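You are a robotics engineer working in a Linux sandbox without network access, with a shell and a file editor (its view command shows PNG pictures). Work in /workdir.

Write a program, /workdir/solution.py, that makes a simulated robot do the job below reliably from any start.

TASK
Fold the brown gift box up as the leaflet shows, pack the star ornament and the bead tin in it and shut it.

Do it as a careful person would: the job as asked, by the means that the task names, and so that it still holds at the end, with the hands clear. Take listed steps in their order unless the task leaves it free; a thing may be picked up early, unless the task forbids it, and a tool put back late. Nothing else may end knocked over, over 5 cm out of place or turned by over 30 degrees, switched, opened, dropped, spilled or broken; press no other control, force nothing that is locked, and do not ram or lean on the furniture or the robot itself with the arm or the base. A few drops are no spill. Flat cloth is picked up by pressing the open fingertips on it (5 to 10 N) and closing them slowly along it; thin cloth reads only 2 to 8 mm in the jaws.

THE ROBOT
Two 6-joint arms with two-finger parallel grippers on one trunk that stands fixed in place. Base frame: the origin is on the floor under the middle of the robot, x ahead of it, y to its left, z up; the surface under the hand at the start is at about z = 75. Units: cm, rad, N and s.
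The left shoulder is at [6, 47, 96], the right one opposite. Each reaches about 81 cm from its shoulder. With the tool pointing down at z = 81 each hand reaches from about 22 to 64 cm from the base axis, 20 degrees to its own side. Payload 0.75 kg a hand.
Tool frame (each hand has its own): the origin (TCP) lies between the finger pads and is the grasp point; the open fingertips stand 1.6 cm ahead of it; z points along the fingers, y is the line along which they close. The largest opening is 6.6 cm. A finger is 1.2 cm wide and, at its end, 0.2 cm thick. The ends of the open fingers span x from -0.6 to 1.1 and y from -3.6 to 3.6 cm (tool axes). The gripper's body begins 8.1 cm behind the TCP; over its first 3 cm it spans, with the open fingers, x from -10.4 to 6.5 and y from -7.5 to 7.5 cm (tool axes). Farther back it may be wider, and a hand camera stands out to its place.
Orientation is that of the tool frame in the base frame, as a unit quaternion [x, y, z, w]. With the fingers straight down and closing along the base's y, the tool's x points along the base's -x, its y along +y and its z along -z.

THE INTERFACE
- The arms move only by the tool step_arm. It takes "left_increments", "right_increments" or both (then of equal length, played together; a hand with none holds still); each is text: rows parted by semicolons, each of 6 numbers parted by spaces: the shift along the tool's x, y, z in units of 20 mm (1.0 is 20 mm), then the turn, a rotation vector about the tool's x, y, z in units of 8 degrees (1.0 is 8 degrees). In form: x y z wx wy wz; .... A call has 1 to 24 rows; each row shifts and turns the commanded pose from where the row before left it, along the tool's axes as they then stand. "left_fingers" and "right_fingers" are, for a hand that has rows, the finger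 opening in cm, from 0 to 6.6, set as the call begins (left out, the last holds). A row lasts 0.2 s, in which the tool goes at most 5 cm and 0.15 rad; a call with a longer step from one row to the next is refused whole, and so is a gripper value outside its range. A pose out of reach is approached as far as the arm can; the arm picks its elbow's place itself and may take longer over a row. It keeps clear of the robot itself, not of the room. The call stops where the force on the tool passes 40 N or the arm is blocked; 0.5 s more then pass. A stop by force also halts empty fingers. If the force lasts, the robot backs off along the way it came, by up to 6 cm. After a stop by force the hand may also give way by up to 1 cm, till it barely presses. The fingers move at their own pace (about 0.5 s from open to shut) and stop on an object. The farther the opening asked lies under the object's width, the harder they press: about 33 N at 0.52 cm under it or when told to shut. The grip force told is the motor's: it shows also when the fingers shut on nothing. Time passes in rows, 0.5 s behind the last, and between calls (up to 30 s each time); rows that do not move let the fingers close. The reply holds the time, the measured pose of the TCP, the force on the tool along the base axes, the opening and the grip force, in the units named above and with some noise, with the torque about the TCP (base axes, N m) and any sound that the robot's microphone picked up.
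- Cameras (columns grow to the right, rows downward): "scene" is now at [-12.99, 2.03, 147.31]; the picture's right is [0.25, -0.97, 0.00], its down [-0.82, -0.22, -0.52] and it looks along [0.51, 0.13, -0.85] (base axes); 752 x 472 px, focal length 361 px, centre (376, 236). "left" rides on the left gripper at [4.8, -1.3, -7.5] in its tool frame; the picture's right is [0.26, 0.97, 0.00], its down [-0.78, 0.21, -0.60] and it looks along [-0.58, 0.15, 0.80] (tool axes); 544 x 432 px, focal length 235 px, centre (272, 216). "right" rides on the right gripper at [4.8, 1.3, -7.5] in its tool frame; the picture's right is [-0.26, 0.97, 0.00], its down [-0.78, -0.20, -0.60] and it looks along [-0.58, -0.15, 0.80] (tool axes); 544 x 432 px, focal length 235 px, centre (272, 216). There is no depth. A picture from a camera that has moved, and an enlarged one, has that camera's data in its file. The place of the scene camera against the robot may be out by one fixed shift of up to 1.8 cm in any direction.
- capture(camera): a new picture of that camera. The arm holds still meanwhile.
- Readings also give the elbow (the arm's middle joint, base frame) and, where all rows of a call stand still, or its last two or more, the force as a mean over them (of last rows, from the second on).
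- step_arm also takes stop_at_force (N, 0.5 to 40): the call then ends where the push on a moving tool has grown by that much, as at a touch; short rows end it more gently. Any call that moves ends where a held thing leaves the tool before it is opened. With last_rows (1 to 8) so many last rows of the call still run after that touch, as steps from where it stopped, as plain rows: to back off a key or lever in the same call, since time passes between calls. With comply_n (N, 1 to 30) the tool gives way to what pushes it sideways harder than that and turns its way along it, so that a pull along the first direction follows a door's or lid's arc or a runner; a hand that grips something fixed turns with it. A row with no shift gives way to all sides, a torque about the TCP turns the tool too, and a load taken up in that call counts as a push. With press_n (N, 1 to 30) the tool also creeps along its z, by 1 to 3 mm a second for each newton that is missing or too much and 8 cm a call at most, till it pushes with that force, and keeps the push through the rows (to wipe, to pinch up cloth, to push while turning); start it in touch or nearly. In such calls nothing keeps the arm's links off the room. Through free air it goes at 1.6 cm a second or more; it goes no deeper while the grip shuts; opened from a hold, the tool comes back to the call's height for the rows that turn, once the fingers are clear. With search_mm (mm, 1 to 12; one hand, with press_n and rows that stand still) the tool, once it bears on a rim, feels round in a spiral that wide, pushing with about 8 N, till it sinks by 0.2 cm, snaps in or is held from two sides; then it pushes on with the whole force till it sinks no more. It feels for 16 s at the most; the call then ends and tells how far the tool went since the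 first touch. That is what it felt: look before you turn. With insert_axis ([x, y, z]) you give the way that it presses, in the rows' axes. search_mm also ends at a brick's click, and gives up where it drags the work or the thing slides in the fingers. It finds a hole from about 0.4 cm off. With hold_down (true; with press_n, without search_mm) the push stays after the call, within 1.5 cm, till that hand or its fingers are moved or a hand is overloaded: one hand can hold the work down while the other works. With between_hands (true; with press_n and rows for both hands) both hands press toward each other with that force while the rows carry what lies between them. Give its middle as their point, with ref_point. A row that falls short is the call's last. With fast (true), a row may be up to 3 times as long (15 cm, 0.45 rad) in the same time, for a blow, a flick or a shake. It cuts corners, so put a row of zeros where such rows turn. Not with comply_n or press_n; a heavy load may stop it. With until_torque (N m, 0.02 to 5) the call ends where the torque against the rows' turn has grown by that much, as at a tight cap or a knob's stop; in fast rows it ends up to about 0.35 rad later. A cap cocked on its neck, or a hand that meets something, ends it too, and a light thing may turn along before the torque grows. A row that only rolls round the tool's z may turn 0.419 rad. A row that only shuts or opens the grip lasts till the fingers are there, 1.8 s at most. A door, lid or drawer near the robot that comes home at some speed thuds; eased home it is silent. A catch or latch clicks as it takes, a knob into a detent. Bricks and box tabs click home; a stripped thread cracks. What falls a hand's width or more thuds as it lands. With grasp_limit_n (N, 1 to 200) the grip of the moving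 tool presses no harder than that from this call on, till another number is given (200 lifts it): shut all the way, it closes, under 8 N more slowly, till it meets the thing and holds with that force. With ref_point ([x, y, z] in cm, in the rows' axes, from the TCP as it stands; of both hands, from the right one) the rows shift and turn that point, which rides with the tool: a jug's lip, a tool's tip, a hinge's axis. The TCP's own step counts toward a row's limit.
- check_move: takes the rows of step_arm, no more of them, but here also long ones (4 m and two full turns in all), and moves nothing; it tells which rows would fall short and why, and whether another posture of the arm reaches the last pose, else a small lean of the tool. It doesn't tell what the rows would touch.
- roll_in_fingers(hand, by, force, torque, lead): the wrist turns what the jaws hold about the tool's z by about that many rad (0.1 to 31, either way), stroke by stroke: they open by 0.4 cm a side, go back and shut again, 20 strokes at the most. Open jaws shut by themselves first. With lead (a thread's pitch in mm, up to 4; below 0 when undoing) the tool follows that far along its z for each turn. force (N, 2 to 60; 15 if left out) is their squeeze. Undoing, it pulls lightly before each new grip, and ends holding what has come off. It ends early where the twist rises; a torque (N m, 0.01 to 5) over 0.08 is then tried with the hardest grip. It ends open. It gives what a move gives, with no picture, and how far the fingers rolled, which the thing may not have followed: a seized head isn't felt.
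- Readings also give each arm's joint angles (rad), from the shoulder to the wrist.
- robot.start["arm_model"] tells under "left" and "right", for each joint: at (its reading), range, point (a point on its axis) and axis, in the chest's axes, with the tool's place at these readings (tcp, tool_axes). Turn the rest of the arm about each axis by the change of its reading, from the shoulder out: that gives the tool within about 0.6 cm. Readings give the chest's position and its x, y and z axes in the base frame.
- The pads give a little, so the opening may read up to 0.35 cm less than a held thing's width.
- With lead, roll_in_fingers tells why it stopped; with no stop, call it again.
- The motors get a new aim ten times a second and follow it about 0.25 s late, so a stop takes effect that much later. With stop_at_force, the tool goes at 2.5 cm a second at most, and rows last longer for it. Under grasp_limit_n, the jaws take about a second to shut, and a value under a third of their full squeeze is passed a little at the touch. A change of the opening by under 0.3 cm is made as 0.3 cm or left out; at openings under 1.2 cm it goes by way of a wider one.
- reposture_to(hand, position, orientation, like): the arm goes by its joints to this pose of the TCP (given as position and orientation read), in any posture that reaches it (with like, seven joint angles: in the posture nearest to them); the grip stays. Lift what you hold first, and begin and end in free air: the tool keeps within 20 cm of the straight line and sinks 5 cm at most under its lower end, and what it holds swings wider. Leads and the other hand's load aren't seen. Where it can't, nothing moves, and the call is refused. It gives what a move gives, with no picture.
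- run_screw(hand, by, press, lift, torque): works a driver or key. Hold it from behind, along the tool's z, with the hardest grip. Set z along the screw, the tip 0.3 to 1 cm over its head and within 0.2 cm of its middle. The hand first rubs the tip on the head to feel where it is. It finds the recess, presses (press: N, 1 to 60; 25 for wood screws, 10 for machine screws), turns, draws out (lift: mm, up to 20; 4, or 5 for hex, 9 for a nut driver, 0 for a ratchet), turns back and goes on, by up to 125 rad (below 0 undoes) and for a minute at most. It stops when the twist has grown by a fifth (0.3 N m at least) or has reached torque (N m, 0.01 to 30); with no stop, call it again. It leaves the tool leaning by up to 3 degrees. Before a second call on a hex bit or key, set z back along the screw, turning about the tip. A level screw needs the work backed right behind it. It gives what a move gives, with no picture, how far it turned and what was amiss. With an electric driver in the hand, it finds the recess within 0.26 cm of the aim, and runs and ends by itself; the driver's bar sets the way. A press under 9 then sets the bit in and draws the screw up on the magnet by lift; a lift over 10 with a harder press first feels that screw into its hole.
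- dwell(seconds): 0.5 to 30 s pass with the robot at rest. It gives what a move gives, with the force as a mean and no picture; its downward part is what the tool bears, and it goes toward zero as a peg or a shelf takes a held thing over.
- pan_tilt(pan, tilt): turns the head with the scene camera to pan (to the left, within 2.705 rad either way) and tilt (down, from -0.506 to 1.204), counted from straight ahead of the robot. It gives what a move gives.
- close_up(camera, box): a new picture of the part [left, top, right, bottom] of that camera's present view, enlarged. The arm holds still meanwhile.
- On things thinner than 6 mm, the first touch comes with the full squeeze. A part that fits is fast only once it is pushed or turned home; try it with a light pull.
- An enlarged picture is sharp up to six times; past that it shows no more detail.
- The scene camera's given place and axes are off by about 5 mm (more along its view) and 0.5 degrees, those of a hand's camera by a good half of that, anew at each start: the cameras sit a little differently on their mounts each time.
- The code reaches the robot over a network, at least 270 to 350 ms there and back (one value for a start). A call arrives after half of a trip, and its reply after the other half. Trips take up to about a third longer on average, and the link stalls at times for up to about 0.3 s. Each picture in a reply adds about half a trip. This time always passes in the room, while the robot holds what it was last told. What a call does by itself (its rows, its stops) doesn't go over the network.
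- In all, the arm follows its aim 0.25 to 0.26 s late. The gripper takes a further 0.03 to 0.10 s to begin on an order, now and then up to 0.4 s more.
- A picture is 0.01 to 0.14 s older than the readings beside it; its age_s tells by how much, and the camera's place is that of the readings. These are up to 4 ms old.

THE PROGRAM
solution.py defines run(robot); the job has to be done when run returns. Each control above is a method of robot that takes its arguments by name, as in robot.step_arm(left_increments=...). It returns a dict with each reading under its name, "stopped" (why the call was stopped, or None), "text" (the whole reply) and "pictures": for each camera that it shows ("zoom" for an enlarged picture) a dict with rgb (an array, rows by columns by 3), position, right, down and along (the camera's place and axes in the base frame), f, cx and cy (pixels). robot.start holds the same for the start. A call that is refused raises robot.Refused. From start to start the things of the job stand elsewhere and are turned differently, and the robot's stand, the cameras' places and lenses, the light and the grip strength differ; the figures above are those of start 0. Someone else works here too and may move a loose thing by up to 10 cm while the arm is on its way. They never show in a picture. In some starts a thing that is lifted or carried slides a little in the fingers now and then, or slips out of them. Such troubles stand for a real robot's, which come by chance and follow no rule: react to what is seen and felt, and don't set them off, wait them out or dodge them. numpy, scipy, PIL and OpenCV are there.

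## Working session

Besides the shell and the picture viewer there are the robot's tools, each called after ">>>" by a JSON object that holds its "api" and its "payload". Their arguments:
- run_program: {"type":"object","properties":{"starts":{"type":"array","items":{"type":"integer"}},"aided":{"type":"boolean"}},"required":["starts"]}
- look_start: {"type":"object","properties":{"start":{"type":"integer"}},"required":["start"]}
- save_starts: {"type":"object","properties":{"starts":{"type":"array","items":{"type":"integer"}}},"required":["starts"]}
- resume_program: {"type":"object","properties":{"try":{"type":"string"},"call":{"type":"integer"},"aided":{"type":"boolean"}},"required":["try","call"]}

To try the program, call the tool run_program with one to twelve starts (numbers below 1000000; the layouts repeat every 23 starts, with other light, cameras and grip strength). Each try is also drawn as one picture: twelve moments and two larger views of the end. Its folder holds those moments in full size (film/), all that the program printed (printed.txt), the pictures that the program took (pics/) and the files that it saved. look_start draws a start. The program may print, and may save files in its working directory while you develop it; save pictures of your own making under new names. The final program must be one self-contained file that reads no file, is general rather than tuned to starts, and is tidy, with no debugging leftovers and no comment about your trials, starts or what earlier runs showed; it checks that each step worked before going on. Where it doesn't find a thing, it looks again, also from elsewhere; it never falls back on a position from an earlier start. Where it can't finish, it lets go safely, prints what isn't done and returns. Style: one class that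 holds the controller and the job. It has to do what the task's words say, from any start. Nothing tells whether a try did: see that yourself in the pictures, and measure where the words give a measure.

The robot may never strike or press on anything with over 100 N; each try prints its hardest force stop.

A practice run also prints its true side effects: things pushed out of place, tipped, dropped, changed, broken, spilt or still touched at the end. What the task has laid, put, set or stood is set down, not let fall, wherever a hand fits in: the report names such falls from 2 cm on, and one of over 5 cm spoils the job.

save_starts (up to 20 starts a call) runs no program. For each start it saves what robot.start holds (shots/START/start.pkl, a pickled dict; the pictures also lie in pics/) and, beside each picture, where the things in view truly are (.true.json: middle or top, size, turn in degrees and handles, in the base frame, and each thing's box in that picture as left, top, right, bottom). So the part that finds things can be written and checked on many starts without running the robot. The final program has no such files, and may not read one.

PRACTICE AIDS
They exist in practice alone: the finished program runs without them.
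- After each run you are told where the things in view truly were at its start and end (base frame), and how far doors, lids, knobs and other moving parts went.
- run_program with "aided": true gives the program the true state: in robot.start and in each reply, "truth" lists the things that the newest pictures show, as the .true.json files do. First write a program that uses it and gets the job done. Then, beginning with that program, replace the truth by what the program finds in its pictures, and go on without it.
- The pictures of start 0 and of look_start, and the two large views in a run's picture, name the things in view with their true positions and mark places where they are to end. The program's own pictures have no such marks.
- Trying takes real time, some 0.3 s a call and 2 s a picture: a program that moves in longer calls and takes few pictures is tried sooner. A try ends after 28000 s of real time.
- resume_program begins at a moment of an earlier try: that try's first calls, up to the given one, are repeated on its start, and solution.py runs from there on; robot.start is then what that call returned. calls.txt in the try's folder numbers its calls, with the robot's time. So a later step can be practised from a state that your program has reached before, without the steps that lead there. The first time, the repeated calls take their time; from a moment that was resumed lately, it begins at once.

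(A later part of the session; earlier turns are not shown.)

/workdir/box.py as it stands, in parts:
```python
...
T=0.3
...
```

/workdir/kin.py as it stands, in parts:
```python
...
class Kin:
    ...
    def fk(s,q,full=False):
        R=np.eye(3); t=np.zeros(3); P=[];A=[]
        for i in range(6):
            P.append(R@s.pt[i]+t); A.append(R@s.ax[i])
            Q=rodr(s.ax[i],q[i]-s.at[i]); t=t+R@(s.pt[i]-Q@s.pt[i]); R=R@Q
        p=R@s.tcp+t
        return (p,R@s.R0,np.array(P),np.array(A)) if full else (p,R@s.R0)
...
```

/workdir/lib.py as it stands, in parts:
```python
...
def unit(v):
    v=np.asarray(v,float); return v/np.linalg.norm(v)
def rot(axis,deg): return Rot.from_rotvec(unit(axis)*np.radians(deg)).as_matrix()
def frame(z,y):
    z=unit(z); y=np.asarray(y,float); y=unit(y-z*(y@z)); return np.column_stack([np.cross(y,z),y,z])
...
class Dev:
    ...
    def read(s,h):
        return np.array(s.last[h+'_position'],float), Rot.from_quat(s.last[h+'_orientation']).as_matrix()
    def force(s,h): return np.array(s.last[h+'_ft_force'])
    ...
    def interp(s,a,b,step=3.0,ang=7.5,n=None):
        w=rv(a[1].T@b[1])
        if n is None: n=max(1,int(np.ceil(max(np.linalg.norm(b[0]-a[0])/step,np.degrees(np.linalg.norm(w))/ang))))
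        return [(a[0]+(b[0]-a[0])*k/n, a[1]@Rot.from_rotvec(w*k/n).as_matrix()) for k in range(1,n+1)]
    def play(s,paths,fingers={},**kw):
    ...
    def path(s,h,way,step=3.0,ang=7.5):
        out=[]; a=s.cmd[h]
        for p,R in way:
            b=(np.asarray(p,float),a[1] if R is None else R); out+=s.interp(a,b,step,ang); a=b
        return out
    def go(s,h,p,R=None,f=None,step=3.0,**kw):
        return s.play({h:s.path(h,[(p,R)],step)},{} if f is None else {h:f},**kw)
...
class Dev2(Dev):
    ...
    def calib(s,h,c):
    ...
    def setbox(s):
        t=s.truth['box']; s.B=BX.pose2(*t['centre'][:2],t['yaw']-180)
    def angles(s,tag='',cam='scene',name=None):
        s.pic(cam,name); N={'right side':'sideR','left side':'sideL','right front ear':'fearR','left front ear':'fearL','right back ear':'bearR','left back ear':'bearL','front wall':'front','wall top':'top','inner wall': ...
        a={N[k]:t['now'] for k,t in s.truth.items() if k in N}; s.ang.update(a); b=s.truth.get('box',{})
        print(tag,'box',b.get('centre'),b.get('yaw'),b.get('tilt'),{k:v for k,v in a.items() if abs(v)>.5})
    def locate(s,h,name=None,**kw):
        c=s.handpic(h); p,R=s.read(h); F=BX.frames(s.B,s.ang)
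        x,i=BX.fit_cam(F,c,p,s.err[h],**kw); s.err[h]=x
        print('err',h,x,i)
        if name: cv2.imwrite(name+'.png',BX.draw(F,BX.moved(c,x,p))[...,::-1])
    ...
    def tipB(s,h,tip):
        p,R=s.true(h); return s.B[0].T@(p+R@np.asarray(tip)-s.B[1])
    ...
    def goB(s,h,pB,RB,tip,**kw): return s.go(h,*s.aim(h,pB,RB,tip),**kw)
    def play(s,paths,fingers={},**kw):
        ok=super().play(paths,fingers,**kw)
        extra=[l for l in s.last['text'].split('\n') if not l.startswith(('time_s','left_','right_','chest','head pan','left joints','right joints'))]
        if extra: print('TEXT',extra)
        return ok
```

```bash
cd /workdir; cut -c1-230 runs/012_start0/printed.txt | head -70; ls runs/012_start0 runs/012_start0/pics | head -60
```

```text
mount left [ 5.06 -1.   -7.68] 0.6710438571509485
mount right [ 4.93  1.59 -7.79] 0.29556684329352834
 box [42.7, -3.7, 75.1] 168.0 0 {}
err right [ 0.06  0.46 -0.2  -0.95 -2.1   0.97] {'n': 196, 'tot': 281, 'inl': 196, 'med': 0.22, 'sd': array([0.02, 0.1 , 0.11, 0.23, 0.22, 0.15])}
 box [42.5, -3.6, 75.1] 168.0 0 {'sideR': 18.1}
 box [42.5, -3.4, 75.1] 169.0 0 {'sideR': 18.1}
 box [42.6, -3.6, 75.2] 169.0 0 {'sideR': 18.1}
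err left [-0.28 -0.02 -0.44  2.16  0.38 -0.83] {'n': 136, 'tot': 387, 'inl': 129, 'med': 0.11, 'sd': array([0.04, 0.03, 0.02, 0.15, 0.1 , 0.18])}
 left cmd [45.3   1.89 74.82] read-cmd [ 0.38 -1.19  2.64] rot [-2.4 -0.4  0.4] F [-2.4  0.7 15.5] op 0.0 25.7
TEXT ["right hand out of reach, approached as far as the arm can: row 2 (row 2: the arm would meet the robot's body; short by 0.7 cm and 0.0 rad)"]
start box [42.6, -3.6, 75.1] 169.0 0 {'sideR': 18.1}
70 box [42.6, -3.6, 75.1] 169.0 0 {'sideR': 18.1}
 right cmd [32.32 -4.74 80.49] read-cmd [-0.68 -0.24  1.97] rot [-1.   0.5  0. ] F [-0.1  0.1 -2.3] op 0.0 0.1
rel box [42.6, -3.6, 75.1] 169.0 0 {'sideR': 18.0}
start box [42.6, -3.6, 75.1] 169.0 0 {'sideR': 18.0}
90 box [42.6, -3.6, 75.1] 169.0 0 {'sideR': 18.0}
 right cmd [33.84 -5.03 80.92] read-cmd [-0.7  -0.06  2.64] rot [-0.4 -0.  -0.1] F [-0.6 -2.9 -1.3] op 0.0 0.0
rel box [42.6, -3.6, 75.1] 169.0 0 {'sideR': 18.0}
start box [42.6, -3.6, 75.1] 169.0 0 {'sideR': 18.0}
110 box [42.6, -3.6, 75.1] 169.0 0 {'sideR': 18.0}
 right cmd [35.41 -5.34 80.85] read-cmd [-0.62  0.06  3.07] rot [ 0.3 -0.1  0.2] F [-2.9 -3.5  0.8] op 0.0 0.1
rel box [42.6, -3.6, 75.1] 169.0 0 {'sideR': 18.0}
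start box [42.6, -3.6, 75.1] 169.0 0 {'sideR': 18.0}
130 box [42.6, -3.6, 75.1] 169.0 0 {'sideR': 18.0}
 right cmd [36.76 -5.6  80.27] read-cmd [-0.72  0.25  3.07] rot [-0.   0.   0.3] F [-3.4 -3.9 -0.3] op 0.0 0.1
rel box [42.6, -3.6, 75.1] 169.0 0 {'sideR': 18.0}
start box [42.6, -3.6, 75.1] 169.0 0 {'sideR': 18.0}
150 box [42.6, -3.6, 75.1] 169.0 0 {'sideR': 18.0}
 right cmd [37.74 -5.79 79.3 ] read-cmd [-0.63  0.22  3.08] rot [-0.1  0.1  0.3] F [-3.1 -3.5 -0.1] op 0.0 0.2
rel box [42.6, -3.6, 75.1] 169.0 0 {'sideR': 18.0}
start box [42.6, -3.6, 75.1] 169.0 0 {'sideR': 18.0}
170 box [42.6, -3.6, 75.1] 169.0 0 {'sideR': 18.0}
 right cmd [38.33 -5.91 78.04] read-cmd [-0.55  0.24  3.15] rot [0.  0.3 0.4] F [-4.4 -4.3 -0.1] op 0.0 0.1
rel box [42.6, -3.6, 75.1] 169.0 0 {'sideR': 18.0}
start box [42.6, -3.6, 75.1] 169.0 0 {'sideR': 18.0}
185 box [42.6, -3.6, 75.1] 169.0 0 {'sideR': 18.0}
 right cmd [38.48 -5.94 77.  ] read-cmd [-0.54  0.4   3.14] rot [-0.  -0.2  0.4] F [-2.2 -2.1  1.8] op 0.0 0.2
rel box [42.6, -3.6, 75.1] 169.0 0 {'sideR': 18.0}
later box [42.6, -3.6, 75.1] 169.0 0 {'sideR': 18.0}
runs/012_start0:
a110.pkl
a110.png
a130.pkl
a130.png
a150.pkl
a150.png
a170.pkl
a170.png
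a185.pkl
a185.png
a70.pkl
a70.png
a90.pkl
a90.png
calls.txt
film
film.png
pics
printed.txt
solution.py

runs/012_start0/pics:
000_left.json
000_left.png
000_right.json
000_right.png
000_scene.json
000_scene.png
001_scene.json
001_scene.png
005_right.json
005_right.png
010_right.json
010_right.png
012_right.json
012_right.png
015_right.json
015_right.png
019_left.json
019_left.png
022_right.json
022_right.png
025_right.json
025_right.png
027_right.json
027_right.png
028_right.json
028_right.png
031_right.json
031_right.png
033_right.json
033_right.png
034_right.json
034_right.png
037_right.json
037_right.png
039_right.json
039_right.png
040_right.json
```

```bash
cd /workdir; cat > solution.py <<'E'
import sys; sys.path.insert(0,'/workdir')
from lib import *
def run(robot):
    d=Dev2(robot); h='right'; K=d.kin[h]
    for k in ('left','right'): d.calib(k,robot.start['pictures'][k])
    d.angles(); d.setbox()
    d.go('left',[30,40,108])
    def RR(a): return rot([0,1,0],-a)@frame([0,0,-1],[-1,0,0])
    inn=[.38,-3.33,1.6]; out=[.38,3.33,1.6]; mid=[.38,0,1.6]
    def st(t): d.angles(t,cam=h); print('     op',d.last[h+'_opening'],d.last[h+'_grasp_force'],'F',d.force(h),'inn',d.tipB(h,[.38,-d.last[h+'_opening']/2,1.6]))
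    d.goB(h,[-6.7,-1,2],RR(2),inn); d.locate(h)
    d.goB(h,[-6.7,-1,-1.5],RR(2),inn,step=.5); st('down')
    d.play({h:[d.cmd[h]]*6},{h:0},grasp_limit_n=11); st('closed')
    for a in (15,30,42):
        inn2=[.38,-d.last[h+'_opening']/2,1.6]
        d.goB(h,[-6.7,-1,-1.5],RR(-a),inn2,f=0,grasp_limit_n=11); st(a)
    d.play({h:[d.cmd[h]]*3},{h:6.6}); st('open')
    d.goB(h,[-6.5,-1,7],RR(-20),inn); st('up'); d.setbox()
    # second pinch, vertical, edge well up the finger
    for rep in range(2):
        d.goB(h,[-6.7,-1,6],RR(0),inn); d.locate(h); d.setbox()
        d.goB(h,[-6.7,-1,-1.2],RR(0),inn,step=1); st('down')
        for w in (5,4,3,2,1.3,0):
            inn2=[.38,-w/2,1.6]
            d.goB(h,[-7.1,-1,-1.2],RR(0),inn2,f=w,grasp_limit_n=11,step=.2); st(f'w{w}')
            if d.last[h+'_opening']>w+.6: break
        w=d.last[h+'_opening']
        if w<1: break
        d.goB(h,[-7.1,-1,-1.2],RR(-30),[.38,-w/2,1.6]); st('rot')
        d.play({h:[d.cmd[h]]*3},{h:6.6}); st('open')
        d.goB(h,[-6.5,-1,7],RR(-20),inn); st('up'); d.setbox()
E
```

```text
(no output)
```

>>> {"api": "run_program", "payload": {"starts": [0], "aided": true}}

```text
start 0: the program ran to its end; ended at 59 s after 46 calls; force stops 0; side effects: none; picture: runs/014_start0/film.png
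truly, at the start (base frame, cm): brown gift box middle [42.7, -3.7, 75.1], turned 168.0 degrees; star ornament middle [35.1, 19.8, 76.4], turned -58.0 degrees; brown gift box inside top [42.7, -3.9, 75.3], turned 168.0 degrees; bead tin middle [43.7, 23.2, 76.4], turned -68.0 degrees; brown gift box right back ear middle [30.6, -12.1, 75.1], turned to 0.0 degrees (shut 90.0, open 0.0); ornament board middle [39.5, 21.5, 75.3], turned -68.0 degrees; brown gift box right side middle [32.7, -1.6, 75.1], turned to -0.0 degrees (shut 90.0, open 0.0); brown gift box right front ear middle [35.0, 8.9, 75.1], turned to -0.0 degrees (shut 90.0, open 0.0); brown gift box back wall middle [40.5, -14.2, 75.1], turned to -0.0 degrees (shut 90.0, open 0.0); brown gift box inner wall middle [46.1, 12.4, 75.1], turned to 0.0 degrees (shut 90.0, open 0.0); brown gift box right lid wing middle [29.4, -22.6, 75.1], turned to 0.0 degrees (shut 90.0, open 0.0); brown gift box wall top middle [45.5, 9.6, 75.1], turned to -0.0 degrees (shut 90.0, open 0.0); brown gift box front wall middle [44.9, 6.8, 75.1], turned to -0.0 degrees (shut 90.0, open 0.0); folded yellow t-shirt middle [40.0, 41.5, 78.1], turned -89.0 degrees; brown gift box lid middle [38.4, -24.2, 75.1], turned to 0.0 degrees (shut 90.0, open 0.0); folded red t-shirt middle [41.0, 41.9, 76.0], turned -91.0 degrees
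truly, at the end (base frame, cm): brown gift box middle [44.4, -4.0, 75.1], turned 168.0 degrees; star ornament middle [35.1, 19.8, 76.4], turned -58.0 degrees; brown gift box inside top [44.4, -4.2, 75.3], turned 168.0 degrees; bead tin middle [43.7, 23.2, 76.4], turned -68.0 degrees; brown gift box right side middle [34.7, -2.0, 76.2], turned to 25.2 degrees (shut 90.0, open 0.0); brown gift box right back ear middle [32.5, -12.4, 76.2], turned to 0.0 degrees (shut 90.0, open 0.0); brown gift box right front ear middle [36.9, 8.5, 76.2], turned to -0.0 degrees (shut 90.0, open 0.0); brown gift box back wall middle [42.2, -14.5, 75.2], turned to 0.0 degrees (shut 90.0, open 0.0); brown gift box front wall middle [46.7, 6.4, 75.2], turned to 0.2 degrees (shut 90.0, open 0.0); brown gift box wall top middle [47.3, 9.3, 75.2], turned to -0.1 degrees (shut 90.0, open 0.0); brown gift box inner wall middle [47.9, 12.1, 75.2], turned to -0.0 degrees (shut 90.0, open 0.0); brown gift box left side middle [54.4, -6.2, 75.2], turned to 0.1 degrees (shut 90.0, open 0.0); brown gift box right lid wing middle [31.0, -22.9, 75.2], turned to 0.0 degrees (shut 90.0, open 0.0); brown gift box left back ear middle [52.2, -16.6, 75.2], turned to 0.3 degrees (shut 90.0, open 0.0); brown gift box lid middle [40.1, -24.5, 75.2], turned to -0.0 degrees (shut 90.0, open 0.0); brown gift box left front ear middle [56.6, 4.3, 75.2], turned to 0.2 degrees (shut 90.0, open 0.0)
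truly, parts that move: brown gift box right back ear turns from 90 (shut) to 0 (open) degrees: 0 at the start, 0 to 0.1 on the way, 0 at the end; brown gift box right side turns from 90 (shut) to 0 (open) degrees: -0 at the start, -0 to 54.7 on the way, 25.2 at the end; brown gift box right front ear turns from 90 (shut) to 0 (open) degrees: -0 at the start, -0 to -0 on the way, -0 at the end; brown gift box back wall turns from 90 (shut) to 0 (open) degrees: -0 at the start, -0 to 0.2 on the way, 0 at the end; brown gift box inner wall turns from 90 (shut) to 0 (open) degrees: 0 at the start, 0 to 0 on the way, -0 at the end; brown gift box right lid wing turns from 90 (shut) to 0 (open) degrees: 0 at the start, 0 to 0 on the way, 0 at the end; brown gift box wall top turns from 90 (shut) to 0 (open) degrees: -0 at the start, -0.1 to -0 on the way, -0.1 at the end; brown gift box front wall turns from 90 (shut) to 0 (open) degrees: -0 at the start, -0 to 0.6 on the way, 0.2 at the end
.13  0.95] {'n': 197, 'tot': 280, 'inl': 193, 'med': 0.21, 'sd': array([0.02, 0.1 , 0.11, 0.24, 0.22, 0.15])}
down box [42.7, -3.7, 75.1] 168.0 0 {}
     op 6.59 0.2 F [-5.  -7.7 18.3] inn [-6.82 -0.44  0.29]
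closed box [42.5, -3.5, 75.1] 168.0 0 {}
     op 5.81 9.1 F [-5.1 -4.6 18.7] inn [-7.08 -0.3   0.29]
15 box [42.5, -3.5, 75.1] 168.0 0 {'sideR': 19.6}
     op 5.73 8.1 F [-5.6 -5.  16.4] inn [-7.1  -0.04  0.54]
30 box [42.5, -3.5, 75.1] 168.0 0 {'sideR': 34.1}
     op 5.15 7.0 F [-5.7 -3.3 17.2] inn [-7.49  0.07  0.83]
42 box [42.6, -3.5, 75.1] 168.0 0 {'sideR': 44.7}
     op 4.8 9.3 F [-6.4 -5.  18.4] inn [-7.71  0.11  0.96]
open box [42.8, -3.4, 75.1] 168.0 0 {'sideR': 19.4}
     op 6.51 0.2 F [-3.8 -3.7  5.5] inn [-7.42  0.26  1.01]
up box [43.2, -4.0, 75.1] 168.0 0 {'sideR': 19.4}
     op 6.55 0.1 F [ 4.7  5.  -1.6] inn [-6.96 -0.95  6.04]
err right [ 0.22  0.31 -0.38 -1.06 -2.68  0.63] {'n': 195, 'tot': 289, 'inl': 182, 'med': 0.19, 'sd': array([0.03, 0.11, 0.12, 0.22, 0.28, 0.14])}
down box [43.2, -3.8, 75.1] 168.0 0 {'sideR': 19.4}
     op 6.55 0.2 F [-4.1 -7.8 14.3] inn [-6.49 -0.74  0.17]
w5 box [43.2, -3.7, 75.1] 168.0 0 {'sideR': 19.8}
     op 5.54 9.3 F [-3.9 -7.1 12.5] inn [-6.59 -0.62  0.19]
w4 box [43.5, -3.6, 75.1] 168.0 0 {'sideR': 21.4}
     op 4.95 9.2 F [-4.8 -6.2 14.6] inn [-6.91 -0.39  0.19]
rot box [43.5, -3.6, 75.1] 168.0 0 {'sideR': 51.2}
     op 4.45 9.5 F [-2.1 -1.5 12.4] inn [-7.17 -0.07  0.65]
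open box [43.8, -3.5, 75.1] 168.0 0 {'sideR': 22.5, 'front': 0.6}
     op 6.44 0.0 F [-6.6 -5.  17.2] inn [-6.94  0.08  0.64]
up box [43.8, -3.8, 75.1] 168.0 0 {'sideR': 22.5}
     op 6.59 0.1 F [ 4.8  4.9 -1.5] inn [-6.64 -0.8   5.94]
err right [ 0.14  0.4  -0.4  -1.28 -2.58  0.9 ] {'n': 185, 'tot': 285, 'inl': 179, 'med': 0.18, 'sd': array([0.03, 0.11, 0.13, 0.24, 0.29, 0.15])}
down box [43.9, -3.7, 75.1] 168.0 0 {'sideR': 22.5}
     op 6.55 0.1 F [-2.4 -3.  12.9] inn [-6.46 -0.3   0.15]
w5 box [44.0, -3.7, 75.1] 168.0 0 {'sideR': 23.5}
     op 5.15 5.6 F [-0.7 -1.3 12.7] inn [-6.79 -0.23  0.15]
w4 box [44.1, -3.7, 75.1] 168.0 0 {'sideR': 24.8}
     op 4.72 9.7 F [-3.1 -2.9 15.1] inn [-7.05 -0.23  0.15]
rot box [44.1, -3.7, 75.1] 168.0 0 {'sideR': 54.7}
     op 4.29 10.0 F [-0.9 -1.1 10.7] inn [-7.18  0.    0.65]
open box [44.4, -3.6, 75.1] 168.0 0 {'sideR': 25.2}
     op 6.44 0.1 F [-7.  -6.  17.9] inn [-6.94  0.17  0.61]
up box [44.4, -4.0, 75.1] 168.0 0 {'sideR': 25.2}
     op 6.59 0.0 F [ 4.9  5.  -1.1] inn [-6.5  -0.97  6.15]
```

```bash
cd /workdir; python - <<'E'
import sys; sys.path.insert(0,'/workdir')
from lib import *
np.set_printoptions(precision=3)
for s in (0,5,13):
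  st=pickle.load(open(f'shots/{s}/start.pkl','rb'))
  for h in ('left','right'):
    K=Kin(st,h); p,R,P,A=K.fk(np.zeros(6),True)
    print(s,h,p,'\n',R.round(3).tolist(),'\n',P.round(2).tolist(),'\n',A.round(3).tolist())
    q=np.array(st[h+'_joint angles'])[[0,1,3,4,5,6]]; print(K.fk(q)[0]-st[h+'_position'], st['chest position'],st['chest axes'])
print(st['arm_model']['right'])
print([k for k in st])
E
```

```text
0 left [ 11.927  46.995 175.993] 
 [[1.0, 0.001, -0.001], [-0.001, 1.0, 0.0], [0.001, -0.0, 1.0]] 
 [[5.98, 47.0, 91.2], [5.98, 47.0, 96.01], [11.93, 47.0, 126.01], [11.93, 47.0, 146.02], [11.93, 47.0, 156.02], [11.94, 47.0, 166.49]] 
 [[0.0, 0.0, -1.0], [0.0, 1.0, 0.0], [0.0, 1.0, -0.0], [0.0, -0.0, -1.0], [0.0, 1.0, -0.0], [0.0, -0.0, -1.0]]
[0.034 0.003 0.039] [-0.02, 0.0, 96.01] [[1.0, 0.0, 0.0], [0.0, 1.0, 0.0], [0.0, 0.0, 1.0]]
0 right [ 11.922 -46.997 175.988] 
 [[1.0, -0.001, -0.001], [0.001, 1.0, 0.0], [0.001, -0.0, 1.0]] 
 [[5.98, -47.0, 91.21], [5.98, -47.0, 96.01], [11.93, -47.0, 126.01], [11.93, -47.0, 146.01], [11.93, -47.0, 156.01], [11.92, -47.0, 166.49]] 
 [[0.0, 0.0, 1.0], [0.0, 1.0, 0.0], [0.0, 1.0, 0.0], [-0.0, 0.0, 1.0], [0.0, 1.0, -0.0], [-0.0, 0.0, 1.0]]
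[-0.002  0.021  0.02 ] [-0.02, 0.0, 96.01] [[1.0, 0.0, 0.0], [0.0, 1.0, 0.0], [0.0, 0.0, 1.0]]
5 left [ 11.941  46.989 175.972] 
 [[1.0, 0.001, -0.001], [-0.001, 1.0, 0.0], [0.001, 0.0, 1.0]] 
 [[6.0, 46.99, 91.2], [6.0, 46.99, 96.0], [11.95, 46.99, 126.0], [11.95, 46.99, 146.0], [11.95, 46.99, 156.0], [11.95, 46.99, 166.48]] 
 [[0.0, 0.0, -1.0], [0.0, 1.0, 0.0], [0.0, 1.0, 0.0], [-0.0, 0.0, -1.0], [0.0, 1.0, -0.0], [-0.0, 0.0, -1.0]]
[-0.003  0.014 -0.008] [0.0, -0.01, 96.0] [[1.0, 0.0, 0.0], [0.0, 1.0, 0.0], [0.0, 0.0, 1.0]]
5 right [ 11.949 -47.01  175.965] 
 [[1.0, -0.001, -0.001], [0.001, 1.0, -0.0], [0.001, 0.0, 1.0]] 
 [[6.0, -47.01, 91.19], [6.0, -47.01, 96.0], [11.96, -47.01, 126.0], [11.96, -47.01, 146.0], [11.96, -47.01, 156.0], [11.96, -47.01, 166.47]] 
 [[0.0, 0.0, 1.0], [0.0, 1.0, 0.0], [0.0, 1.0, -0.0], [-0.0, -0.0, 1.0], [0.0, 1.0, -0.0], [-0.0, -0.0, 1.0]]
[ 0.069 -0.013 -0.038] [0.0, -0.01, 96.0] [[1.0, 0.0, 0.0], [0.0, 1.0, 0.0], [0.0, 0.0, 1.0]]
13 left [ 11.952  47.003 175.969] 
 [[1.0, 0.001, -0.001], [-0.001, 1.0, -0.0], [0.001, 0.0, 1.0]] 
 [[6.0, 47.01, 91.2], [6.0, 47.01, 96.0], [11.96, 47.01, 126.0], [11.95, 47.01, 146.0], [11.96, 47.01, 156.0], [11.96, 47.0, 166.48]] 
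 [[0.0, 0.0, -1.0], [0.0, 1.0, 0.0], [0.0, 1.0, 0.0], [-0.0, 0.0, -1.0], [0.0, 1.0, 0.0], [0.0, 0.0, -1.0]]
[ 0.002 -0.006  0.05 ] [-0.0, 0.01, 96.0] [[1.0, 0.0, 0.0], [0.0, 1.0, 0.0], [0.0, 0.0, 1.0]]
13 right [ 11.935 -46.986 175.964] 
 [[1.0, -0.001, -0.001], [0.001, 1.0, -0.0], [0.001, 0.0, 1.0]] 
 [[6.0, -46.99, 91.19], [6.0, -46.99, 96.0], [11.95, -46.99, 126.0], [11.95, -46.99, 146.0], [11.95, -46.99, 155.99], [11.95, -46.99, 166.46]] 
 [[0.0, 0.0, 1.0], [-0.0, 1.0, 0.0], [-0.0, 1.0, 0.0], [-0.0, -0.0, 1.0], [-0.0, 1.0, 0.0], [-0.0, -0.0, 1.0]]
[ 0.009  0.037 -0.015] [-0.0, 0.01, 96.0] [[1.0, 0.0, 0.0], [0.0, 1.0, 0.0], [0.0, 0.0, 1.0]]
{'at': [0.31032, -0.05986, 0.0, 1.88845, -0.0014, 1.33343, 0.30823], 'range': [[-3.05433, 3.05433], [-1.81514, 1.22173], [0.0, 0.0], [0.03491, 3.10669], [-3.05433, 3.05433], [-1.8326, 2.19911], [-3.05433, 3.05433]], 'point': [[6.0, -47.0, -4.81], [6.0, -47.0, 0.0], [6.0, -47.0, 0.0], [9.95, -45.73, 30.3], [28.37, -39.83, 25.21], [37.57, -36.88, 22.66], [37.37, -36.95, 12.19]], 'axis': [[0.0, 0.0, 1.0], [-0.3054, 0.9522, 0.0], [0.0, 0.0, 0.0], [-0.3054, 0.9522, 0.0], [0.9208, 0.2953, -0.2548], [-0.3057, 0.9521, -0.0013], [-0.019, -0.0075, -0.9998]], 'slides': [False, False, False, False, False, False, False], 'tcp': [37.2, -37.02, 2.69], 'tool_axes': [[-0.9998, -0.0016, 0.0182], [-0.0018, 1.0, -0.0075], [-0.0182, -0.0075, -0.9998]]}
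['stopped', 'text', 'time_s', 'left_position', 'left_orientation', 'left_ft_force', 'left_torque', 'left_opening', 'left_grasp_force', 'left_joint angles', 'left_elbow', 'right_position', 'right_orientation', 'right_ft_force', 'right_torque', 'right_opening', 'right_grasp_force', 'right_joint angles', 'right_elbow', 'chest position', 'chest axes', 'head pan, tilt', 'pictures', 'arm_model']
```

```bash
cd /workdir; cat > arm.py <<'E'
import numpy as np
from scipy.spatial.transform import Rotation as Rot
UPPER,FORE,HAND,CRANK=30.585,30.0,19.98,0.1958
LIMITS=np.array([[-3.05,3.05],[-1.81,1.22],[.035,3.1],[-3.05,3.05],[-1.83,2.199],[-3.05,3.05]])
SH={'left':np.array([6,47,96.]),'right':np.array([6,-47,96.])}
def Rz(a): c,s=np.cos(a),np.sin(a); return np.array([[c,-s,0],[s,c,0],[0,0,1.]])
def Ry(a): c,s=np.cos(a),np.sin(a); return np.array([[c,0,s],[0,1,0],[-s,0,c]])
def fk(h,q,full=False):
    A=Rz(q[0]); e=SH[h]+UPPER*(A@Ry(q[1]+CRANK))[:,2]; B=A@Ry(q[1]+q[2]); w=e+FORE*B[:,2]
    C=B@Rz(q[3]); R=C@Ry(q[4])@Rz(q[5]); p=w+HAND*R[:,2]
    if not full: return p,R
    return p,R,np.array([SH[h],SH[h],e,w,w,w]),np.array([A[:,2],A[:,1],A[:,1],B[:,2],C[:,1],R[:,2]])
def ik(h,p,R):
    w=p-HAND*R[:,2]-SH[h]; D=np.linalg.norm(w); slack=UPPER+FORE-D; D=min(D,UPPER+FORE-1e-6)
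    g=np.arctan2(np.hypot(w[0],w[1]),w[2])
    a=g-np.arccos((UPPER**2+D*D-FORE**2)/(2*UPPER*D)); b=g+np.arccos((FORE**2+D*D-UPPER**2)/(2*FORE*D))
    q0=np.arctan2(w[1],w[0]); M=(Rz(q0)@Ry(b)).T@R
    return np.array([q0,a-CRANK,b-a+CRANK,np.arctan2(M[1,2],M[0,2]),np.arccos(np.clip(M[2,2],-1,1)),np.arctan2(M[2,1],-M[2,0])]),slack
def jac(h,q):
    p,R,P,A=fk(h,q,True); return np.vstack([np.cross(A,p-P).T,A.T])
E
cat > solution.py <<'E'
import sys; sys.path.insert(0,'/workdir')
from lib import *
import arm
def run(robot):
    d=Dev(robot); rng=np.random.default_rng(0); log=[]
    for name,P in (('a',(38,22,88)),('b',(50,12,86)),('c',(30,35,86))):
        W={}
        for h,g in (('left',1),('right',-1)):
            p=np.array([P[0],g*P[1],P[2]+(6 if h=='left' else 0)],float); u=unit((p-arm.SH[h])*[1,1,0])
            W[h]=d.path(h,[(p,frame([0,0,-1]+(.35*u if name=='b' else 0*u),[0,1,0]))])
        d.play(W)
        q0={h:arm.ik(h,*d.cmd[h])[0] for h in W}
        for k in range(14):
            s=np.array([1,1,-1,1,1,1.])*(1 if k%2 else -1)*.04 if k<2 else rng.choice([-1,1],6)*rng.choice([.004,.01,.02,.04],6)
            d.play({h:d.interp(d.cmd[h],arm.fk(h,q0[h]+s),n=2) for h in W})
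            def rec(t):
                for h in W: log.append((name,t,h,arm.ik(h,*d.cmd[h])[0],arm.ik(h,*d.read(h))[0],np.array(d.last[h+'_joint angles'])[[0,1,3,4,5,6]],d.force(h),np.array(d.last[h+'_torque'])))
            rec('m')
            if k in (1,5): d.last=robot.dwell(seconds=4); rec('d')
    pickle.dump(log,open('log.pkl','wb'))
E
```

```text
(no output)
```

>>> {"api": "run_program", "payload": {"starts": [0,124,249]}}

```text
start 0: the program ran to its end; ended at 90 s after 51 calls; force stops 0; side effects: none; picture: runs/015_start0/film.png
truly, at the start (base frame, cm): brown gift box middle [42.7, -3.7, 75.1], turned 168.0 degrees; star ornament middle [35.1, 19.8, 76.4], turned -58.0 degrees; brown gift box inside top [42.7, -3.9, 75.3], turned 168.0 degrees; bead tin middle [43.7, 23.2, 76.4], turned -68.0 degrees; brown gift box right back ear middle [30.6, -12.1, 75.1], turned to 0.0 degrees (shut 90.0, open 0.0); ornament board middle [39.5, 21.5, 75.3], turned -68.0 degrees; brown gift box right side middle [32.7, -1.6, 75.1], turned to -0.0 degrees (shut 90.0, open 0.0); brown gift box right front ear middle [35.0, 8.9, 75.1], turned to -0.0 degrees (shut 90.0, open 0.0); brown gift box back wall middle [40.5, -14.2, 75.1], turned to -0.0 degrees (shut 90.0, open 0.0); brown gift box inner wall middle [46.1, 12.4, 75.1], turned to 0.0 degrees (shut 90.0, open 0.0); brown gift box right lid wing middle [29.4, -22.6, 75.1], turned to 0.0 degrees (shut 90.0, open 0.0); brown gift box wall top middle [45.5, 9.6, 75.1], turned to -0.0 degrees (shut 90.0, open 0.0); brown gift box front wall middle [44.9, 6.8, 75.1], turned to -0.0 degrees (shut 90.0, open 0.0); folded yellow t-shirt middle [40.0, 41.5, 78.1], turned -89.0 degrees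; brown gift box lid middle [38.4, -24.2, 75.1], turned to 0.0 degrees (shut 90.0, open 0.0); folded red t-shirt middle [41.0, 41.9, 76.0], turned -91.0 degrees
truly, at the end (base frame, cm): brown gift box middle [42.7, -3.7, 75.1], turned 168.0 degrees; star ornament middle [35.1, 19.8, 76.4], turned -58.0 degrees; brown gift box inside top [42.7, -3.9, 75.3], turned 168.0 degrees; bead tin middle [43.7, 23.2, 76.4], turned -68.0 degrees; brown gift box lid flap middle [36.4, -33.7, 75.1], turned to 0.0 degrees (shut 90.0, open 0.0); paint dabber middle [39.0, -39.5, 78.9], turned 90.0 degrees; brown gift box right lid wing middle [29.4, -22.6, 75.1], turned to 0.0 degrees (shut 90.0, open 0.0); brown gift box lid middle [38.4, -24.2, 75.1], turned to 0.0 degrees (shut 90.0, open 0.0); folded yellow t-shirt middle [40.0, 41.5, 78.1], turned -89.0 degrees; folded red t-shirt middle [41.0, 41.9, 76.0], turned -91.0 degrees; orange beaker middle [49.0, -41.0, 77.3], turned 90.0 degrees; brown gift box left lid wing middle [47.3, -26.4, 75.1], turned to 0.0 degrees (shut 90.0, open 0.0); ornament board middle [39.5, 21.5, 75.3], turned -68.0 degrees; brown gift box right back ear middle [30.6, -12.1, 75.1], turned to 0.0 degrees (shut 90.0, open 0.0); brown gift box back wall middle [40.5, -14.2, 75.1], turned to -0.0 degrees (shut 90.0, open 0.0); brown gift box left back ear middle [50.5, -16.3, 75.1], turned to 0.0 degrees (shut 90.0, open 0.0)
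truly, parts that move: brown gift box right back ear turns from 90 (shut) to 0 (open) degrees: 0 at the start, 0 to 0 on the way, 0 at the end; brown gift box right side turns from 90 (shut) to 0 (open) degrees: -0 at the start, -0 to -0 on the way, -0 at the end; brown gift box right front ear turns from 90 (shut) to 0 (open) degrees: -0 at the start, -0 to -0 on the way, -0 at the end; brown gift box back wall turns from 90 (shut) to 0 (open) degrees: -0 at the start, -0 to -0 on the way, -0 at the end; brown gift box inner wall turns from 90 (shut) to 0 (open) degrees: 0 at the start, 0 to 0 on the way, 0 at the end; brown gift box right lid wing turns from 90 (shut) to 0 (open) degrees: 0 at the start, 0 to 0 on the way, 0 at the end; brown gift box wall top turns from 90 (shut) to 0 (open) degrees: -0 at the start, -0 to -0 on the way, -0 at the end; brown gift box front wall turns from 90 (shut) to 0 (open) degrees: -0 at the start, -0 to -0 on the way, -0 at the end

start 124: the program ran to its end; ended at 92 s after 51 calls; force stops 0; side effects: none; picture: runs/015_start124/film.png
truly, at the start (base frame, cm): brown gift box middle [42.7, -0.6, 75.1], turned 159.0 degrees; star ornament middle [37.4, 25.1, 76.4], turned -83.0 degrees; brown gift box inside top [42.7, -0.7, 75.3], turned 159.0 degrees; bead tin middle [46.7, 24.7, 76.4], turned -93.0 degrees; ornament board middle [42.2, 24.9, 75.3], turned -93.0 degrees; folded yellow t-shirt middle [40.0, 41.5, 78.1], turned -89.0 degrees; brown gift box right back ear middle [29.4, -6.8, 75.1], turned to 0.0 degrees (shut 90.0, open 0.0); folded red t-shirt middle [41.0, 41.9, 76.0], turned -91.0 degrees; brown gift box right front ear middle [37.2, 13.2, 75.1], turned to -0.0 degrees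 (shut 90.0, open 0.0); brown gift box right side middle [33.2, 3.2, 75.1], turned to -0.0 degrees (shut 90.0, open 0.0); brown gift box inner wall middle [48.8, 14.8, 75.1], turned to 0.0 degrees (shut 90.0, open 0.0); brown gift box back wall middle [38.8, -10.6, 75.1], turned to -0.0 degrees (shut 90.0, open 0.0); brown gift box right lid wing middle [26.5, -17.0, 75.1], turned to 0.0 degrees (shut 90.0, open 0.0); brown gift box wall top middle [47.7, 12.1, 75.1], turned to -0.0 degrees (shut 90.0, open 0.0); brown gift box front wall middle [46.7, 9.4, 75.1], turned to -0.0 degrees (shut 90.0, open 0.0); brown gift box lid middle [35.1, -20.1, 75.1], turned to 0.0 degrees (shut 90.0, open 0.0)
truly, at the end (base frame, cm): brown gift box middle [42.7, -0.6, 75.1], turned 159.0 degrees; star ornament middle [37.4, 25.1, 76.4], turned -83.0 degrees; brown gift box inside top [42.7, -0.7, 75.3], turned 159.0 degrees; bead tin middle [46.7, 24.7, 76.4], turned -93.0 degrees; brown gift box lid flap middle [31.6, -29.1, 75.1], turned to 0.0 degrees (shut 90.0, open 0.0); paint dabber middle [39.0, -39.5, 78.9], turned 90.0 degrees; folded yellow t-shirt middle [40.0, 41.5, 78.1], turned -89.0 degrees; brown gift box lid middle [35.1, -20.1, 75.1], turned to 0.0 degrees (shut 90.0, open 0.0); folded red t-shirt middle [41.0, 41.9, 76.0], turned -91.0 degrees; brown gift box left lid wing middle [43.5, -23.7, 75.1], turned to 0.0 degrees (shut 90.0, open 0.0); brown gift box right lid wing middle [26.5, -17.0, 75.1], turned to 0.0 degrees (shut 90.0, open 0.0); orange beaker middle [49.0, -41.0, 77.3], turned 90.0 degrees; ornament board middle [42.2, 24.9, 75.3], turned -93.0 degrees; brown gift box right front ear middle [37.2, 13.2, 75.1], turned to -0.0 degrees (shut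 90.0, open 0.0); brown gift box back wall middle [38.8, -10.6, 75.1], turned to -0.0 degrees (shut 90.0, open 0.0); brown gift box left back ear middle [48.3, -14.2, 75.1], turned to 0.0 degrees (shut 90.0, open 0.0)
truly, parts that move: brown gift box right back ear turns from 90 (shut) to 0 (open) degrees: 0 at the start, 0 to 0 on the way, 0 at the end; brown gift box right front ear turns from 90 (shut) to 0 (open) degrees: -0 at the start, -0 to -0 on the way, -0 at the end; brown gift box right side turns from 90 (shut) to 0 (open) degrees: -0 at the start, -0 to -0 on the way, -0 at the end; brown gift box inner wall turns from 90 (shut) to 0 (open) degrees: 0 at the start, 0 to 0 on the way, 0 at the end; brown gift box back wall turns from 90 (shut) to 0 (open) degrees: -0 at the start, -0 to -0 on the way, -0 at the end; brown gift box right lid wing turns from 90 (shut) to 0 (open) degrees: 0 at the start, 0 to 0 on the way, 0 at the end; brown gift box wall top turns from 90 (shut) to 0 (open) degrees: -0 at the start, -0 to -0 on the way, -0 at the end; brown gift box front wall turns from 90 (shut) to 0 (open) degrees: -0 at the start, -0 to -0 on the way, -0 at the end

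start 249: the program ran to its end; ended at 91 s after 51 calls; force stops 0; side effects: none; picture: runs/015_start249/film.png
truly, at the start (base frame, cm): brown gift box middle [45.6, 3.5, 75.1], turned -168.0 degrees; star ornament middle [39.9, 29.6, 76.4], turned -85.0 degrees; brown gift box inside top [45.6, 3.3, 75.3], turned -168.0 degrees; bead tin middle [49.1, 28.9, 76.4], turned -95.0 degrees; ornament board middle [44.6, 29.2, 75.3], turned -95.0 degrees; folded yellow t-shirt middle [40.0, 46.5, 78.1], turned -89.0 degrees; brown gift box inner wall middle [42.0, 19.6, 75.1], turned to 0.0 degrees (shut 90.0, open 0.0); brown gift box right side middle [35.6, 1.3, 75.1], turned to -0.0 degrees (shut 90.0, open 0.0); brown gift box wall top middle [42.7, 16.8, 75.1], turned to -0.0 degrees (shut 90.0, open 0.0); brown gift box right back ear middle [37.9, -9.1, 75.1], turned to 0.0 degrees (shut 90.0, open 0.0); folded red t-shirt middle [41.0, 47.0, 76.0], turned -91.0 degrees; brown gift box front wall middle [43.3, 14.0, 75.1], turned to -0.0 degrees (shut 90.0, open 0.0); brown gift box left front ear middle [53.2, 16.2, 75.1], turned to -0.0 degrees (shut 90.0, open 0.0); brown gift box right front ear middle [33.3, 11.8, 75.1], turned to -0.0 degrees (shut 90.0, open 0.0); brown gift box back wall middle [47.9, -7.0, 75.1], turned to -0.0 degrees (shut 90.0, open 0.0); brown gift box right lid wing middle [41.2, -19.2, 75.1], turned to 0.0 degrees (shut 90.0, open 0.0)
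truly, at the end (base frame, cm): brown gift box middle [45.6, 3.5, 75.1], turned -168.0 degrees; star ornament middle [39.9, 29.6, 76.4], turned -85.0 degrees; brown gift box inside top [45.6, 3.3, 75.3], turned -168.0 degrees; bead tin middle [49.1, 28.9, 76.4], turned -95.0 degrees; paint dabber middle [39.0, -34.5, 78.9], turned 90.0 degrees; folded yellow t-shirt middle [40.0, 46.5, 78.1], turned -89.0 degrees; orange beaker middle [49.0, -36.0, 77.3], turned 90.0 degrees; brown gift box right lid wing middle [41.2, -19.2, 75.1], turned to 0.0 degrees (shut 90.0, open 0.0); folded red t-shirt middle [41.0, 47.0, 76.0], turned -91.0 degrees; ornament board middle [44.6, 29.2, 75.3], turned -95.0 degrees; brown gift box inner wall middle [42.0, 19.6, 75.1], turned to 0.0 degrees (shut 90.0, open 0.0); brown gift box lid flap middle [52.1, -26.4, 75.1], turned to 0.0 degrees (shut 90.0, open 0.0); brown gift box wall top middle [42.7, 16.8, 75.1], turned to -0.0 degrees (shut 90.0, open 0.0); brown gift box right front ear middle [33.3, 11.8, 75.1], turned to -0.0 degrees (shut 90.0, open 0.0); brown gift box right back ear middle [37.9, -9.1, 75.1], turned to 0.0 degrees (shut 90.0, open 0.0); brown gift box lid middle [50.1, -16.9, 75.1], turned to 0.0 degrees (shut 90.0, open 0.0)
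truly, parts that move: brown gift box inner wall turns from 90 (shut) to 0 (open) degrees: 0 at the start, 0 to 0 on the way, 0 at the end; brown gift box right side turns from 90 (shut) to 0 (open) degrees: -0 at the start, -0 to -0 on the way, -0 at the end; brown gift box wall top turns from 90 (shut) to 0 (open) degrees: -0 at the start, -0 to -0 on the way, -0 at the end; brown gift box right back ear turns from 90 (shut) to 0 (open) degrees: 0 at the start, 0 to 0 on the way, 0 at the end; brown gift box front wall turns from 90 (shut) to 0 (open) degrees: -0 at the start, -0 to -0 on the way, -0 at the end; brown gift box left front ear turns from 90 (shut) to 0 (open) degrees: -0 at the start, -0 to -0 on the way, -0 at the end; brown gift box right front ear turns from 90 (shut) to 0 (open) degrees: -0 at the start, -0 to -0 on the way, -0 at the end; brown gift box back wall turns from 90 (shut) to 0 (open) degrees: -0 at the start, -0 to -0 on the way, -0 at the end
```

```bash
cd /workdir; python - <<'E'
import pickle,numpy as np
np.set_printoptions(precision=1,suppress=True,linewidth=200)
L=pickle.load(open('runs/015_start0/log.pkl','rb'))
prev=None
for n,t,h,qc,qr,j,F,T in L:
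    if h=='right' and n=='a':
        print(n,t,'dcmd',(qc-prev[0])*1e3 if prev else '','dread',(qr-prev[1])*1e3 if prev else '','e',(qr-qc)*1e3,'ikerr',(qr-j)*1e3); prev=(qc,qr)
for s in (0,124,249):
  L=pickle.load(open(f'runs/015_start{s}/log.pkl','rb'))
  for hh in ('left','right'):
    for nn in 'abc':
        A=[l for l in L if l[2]==hh and l[0]==nn and l[1]=='m']; qc=np.array([l[3] for l in A]); qr=np.array([l[4] for l in A])
        dq=np.diff(qr,axis=0); e=(qr-qc)[1:]*1e3
        up=np.array([np.median(e[dq[:,i]>.004,i]) for i in range(6)]); dn=np.array([np.median(e[dq[:,i]<-.004,i]) for i in range(6)])
        sd=np.array([np.std(np.r_[e[dq[:,i]>.004,i]-up[i],e[dq[:,i]<-.004,i]-dn[i]]) for i in range(6)])
        print(s,hh,nn,'band',(dn-up)/2,'off',(dn+up)/2,'sd',sd,'q',qc[0].round(1))
E
```

```text
a m dcmd  dread  e [ 1.  15.  -6.6 13.6  3.5 -3.4] ikerr [-0.8 -0.1 -0.6 -0.4  2.2  1.8]
a m dcmd [ 80.  80. -80.  80.  80.  80.] dread [ 74.2  45.6 -50.8  71.4  68.2  68.8] e [ -4.8 -19.4  22.5   5.   -8.3 -14.6] ikerr [ 0.4  0.5 -0.5  0.   0.4  0.6]
a d dcmd [0. 0. 0. 0. 0. 0.] dread [ 0.7  3.2 -3.5  0.1  0.2  2.7] e [ -4.1 -16.2  19.    5.1  -8.  -12. ] ikerr [ 1.1 -0.3 -1.   0.1 -1.3  2.2]
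a m dcmd [-36. -36.  44. -80. -60. -80.] dread [-27.9  -6.3  14.5 -73.4 -42.1 -65.8] e [  3.9  13.5 -10.5  11.7   9.9   2.2] ikerr [ 1.1 -0.6  1.5 -0.3 -1.4  2.4]
a m dcmd [16. 36.  6. 80. 40. 44.] dread [10.8 13.4  9.1 69.3 27.6 35.8] e [-1.3 -9.1 -7.4  1.  -2.5 -6. ] ikerr [-0.1 -0.1 -1.4 -1.   0.2  1.2]
a m dcmd [-60. -36.  -6. -80. -16.  16.] dread [-61.5 -16.3   2.9 -67.4 -18.1   6.5] e [ -2.8  10.7   1.5  13.6  -4.6 -15.4] ikerr [ 0.4 -0.4  1.5 -0.4 -0.9  0.8]
a m dcmd [ 36.  -8.  -8.  20. -24. -40.] dread [ 37.   -7.9  -0.7  13.4 -12.5 -17.7] e [-1.8 10.8  8.9  7.   6.9  6.8] ikerr [ 1.4  0.7 -1.1 -1.   0.6  2. ]
a d dcmd [0. 0. 0. 0. 0. 0.] dread [-0.5 -2.7 -0.4  2.7 -3.8 -3.8] e [-2.2  8.1  8.5  9.7  3.1  3. ] ikerr [-1.  -0.   0.5  1.7 -3.2 -1.8]
a m dcmd [-36.  44.  14.   0. -20.  40.] dread [-33.5  27.4  -0.8   4.2 -22.   16.5] e [  0.2  -8.5  -6.3  13.9   1.2 -20.5] ikerr [ 0.4  0.4 -2.3 -1.1  0.9  1.7]
a m dcmd [ 60. -20.  30.   0.  50. -30.] dread [ 54.1  -0.4  29.   -2.3  43.9 -16.8] e [-5.7 11.1 -7.2 11.6 -4.9 -7.3] ikerr [ 0.6  0.   0.8 -1.4 -2.2  1.9]
a m dcmd [-40. -30. -20.  40. -20.  20.] dread [-29.3 -26.9  -8.   34.9 -11.2  22.8] e [ 5.  14.2  4.8  6.5  3.9 -4.5] ikerr [-0.8  0.1 -0.2 -1.5  0.6  1.7]
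a m dcmd [ 30.  50. -10. -24.  30. -30.] dread [ 21.6  28.2 -10.2 -16.9  25.8 -31.7] e [-3.4 -7.5  4.6 13.6 -0.3 -6.3] ikerr [-0.2  0.4 -0.4 -0.4 -1.6 -0.1]
a m dcmd [-20. -44. -50.  44. -24.  24.] dread [-11.4 -26.7 -40.2  38.2 -24.4  20.1] e [  5.3   9.7  14.4   7.8  -0.7 -10.2] ikerr [-1.5 -0.4  1.4  0.8 -1.  -1. ]
a m dcmd [ 50. -36.  60. -44.  44.  -8.] dread [ 47.1 -33.1  40.8 -43.7  37.1   0.6] e [ 2.4 12.6 -4.8  8.1 -7.6 -1.6] ikerr [ 0.6 -0.5  0.2  1.1 -0.9 -0.4]
a m dcmd [-20.  20.  20.  -6.   0. -16.] dread [-14.3   0.2  15.6  -5.    7.9  -9.9] e [ 8.1 -7.2 -9.1  9.   0.3  4.5] ikerr [ 0.3 -0.3  0.8  1.  -2.  -0.3]
a m dcmd [  0.  16. -20.  30. -80. -20.] dread [ -3.9  14.3   0.6  31.7 -83.9 -30.5] e [ 4.2 -8.9 11.4 10.7 -3.5 -5.9] ikerr [-0.6 -0.   1.4  0.7 -1.9 -0.7]
0 left a band [ 5.2 10.9  7.5  3.1  0.4  5.7] off [ 1.1  3.7 -2.7 -7.   1.9  3.1] sd [1.6 2.5 3.8 2.9 2.7 2.1] q [-0.7  0.2  1.7 -0.   1.2 -0.7]
0 left b band [ 2.8 11.6  3.5  3.   1.2  6.8] off [ 1.3 12.8 -2.6 -4.5  4.9  2.4] sd [2.6 3.4 9.1 2.5 6.  5.1] q [-0.7  0.5  1.3 -0.   0.9 -0.7]
0 left c band [3.8 8.1 7.8 2.5 1.4 5.7] off [-3.1  2.5  0.4 -9.5 -3.   1.5] sd [3.9 3.9 4.3 2.3 4.5 6. ] q [-0.5 -0.2  2.3 -0.   1.  -0.5]
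0 right a band [3.5 9.8 8.5 2.4 2.4 5.3] off [ 1.   0.9  1.1  9.3 -1.3 -7.1] sd [3.2 3.6 5.3 3.3 4.3 5.6] q [ 0.6  0.3  1.8 -0.   1.   0.6]
0 right b band [ 2.  15.7  6.9  4.   2.8  6.4] off [ 0.8  7.4  1.3 11.6  3.7 -6. ] sd [2.7 8.1 4.4 3.2 3.8 4.1] q [ 0.6  0.6  1.4 -0.   0.8  0.6]
0 right c band [ 4.6  7.   7.2  0.3  0.9 10.7] off [  3.5   0.2   1.2  18.9  -3.1 -10.6] sd [1.8 6.2 3.  2.1 3.7 4.3] q [ 0.4 -0.1  2.4 -0.   0.8  0.4]
124 left a band [ 3.8 11.6  7.8  5.5  1.6  5.1] off [ 1.7  4.4  3.4  2.5 -1.8  0.3] sd [1.8 2.7 4.5 2.8 3.2 3.2] q [-0.7  0.2  1.7 -0.   1.2 -0.7]
124 left b band [ 2.3 14.8  6.6  4.8  1.1  7. ] off [0.4 6.9 0.8 1.6 5.7 2. ] sd [2.4 4.6 6.5 3.8 3.1 3.8] q [-0.7  0.5  1.3 -0.   0.9 -0.7]
124 left c band [ 5.3  9.4  7.7  3.  -0.1  6.1] off [-0.7  0.1  3.5 -2.4 -7.3 -0.2] sd [1.8 2.3 3.1 2.3 3.7 2.3] q [-0.5 -0.2  2.3 -0.   1.  -0.5]
124 right a band [ 4.5 10.5  5.4  2.3  1.8  4.8] off [-2.3  1.2  3.1 11.2 -1.1 -6.5] sd [2.8 1.9 2.5 2.  2.3 3.7] q [ 0.6  0.3  1.8 -0.   1.   0.6]
124 right b band [ 2.9 12.5  6.8  4.  -0.2  3. ] off [-0.7  0.8  8.5 13.2 -0.8 -1.7] sd [3.2 2.1 4.6 3.5 4.6 4.8] q [ 0.6  0.6  1.4 -0.   0.8  0.6]
124 right c band [6.2 7.1 6.8 2.4 2.8 7.9] off [  0.1  -6.4   8.5  20.4  -4.9 -10.1] sd [4.3 2.6 3.  1.5 4.2 5.4] q [ 0.4 -0.1  2.4 -0.   0.8  0.4]
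249 left a band [ 3.5 12.9  9.6  3.9  2.5  4.1] off [-0.9  5.3  0.3  6.7  1.1 -2.7] sd [1.4 2.  4.5 2.2 4.5 2.7] q [-0.7  0.2  1.7 -0.   1.2 -0.7]
249 left b band [ 2.2 13.6  7.8  4.1  1.6  6.3] off [-0.6 12.3 -3.7  6.5  4.3 -0.5] sd [2.  1.9 4.5 2.6 4.6 2.8] q [-0.7  0.5  1.3 -0.   0.9 -0.7]
249 left c band [6.  7.6 8.6 2.5 0.4 8.3] off [-0.8 -2.   3.7  3.  -7.9  0.5] sd [2.4 1.1 2.1 3.  2.1 3.8] q [-0.5 -0.2  2.3 -0.   1.  -0.5]
249 right a band [ 5.2 11.2 10.   1.1  2.3  6.6] off [ -0.7   0.4   4.4  14.4  -4.6 -10.2] sd [0.9 1.9 2.7 2.9 2.8 2.8] q [ 0.6  0.3  1.8 -0.   1.   0.6]
249 right b band [ 3.1 14.4  7.9  3.4  4.5  3.5] off [-0.6  5.   6.9 17.  -1.  -8.1] sd [1.5 1.3 3.4 2.5 2.6 2.9] q [ 0.6  0.6  1.4 -0.   0.8  0.6]
249 right c band [5.2 7.4 9.4 2.1 2.7 5.8] off [ -0.7  -2.7   9.4  24.8  -8.5 -17.9] sd [3.  1.7 2.6 3.8 2.3 4.4] q [ 0.4 -0.1  2.4 -0.   0.8  0.4]
```

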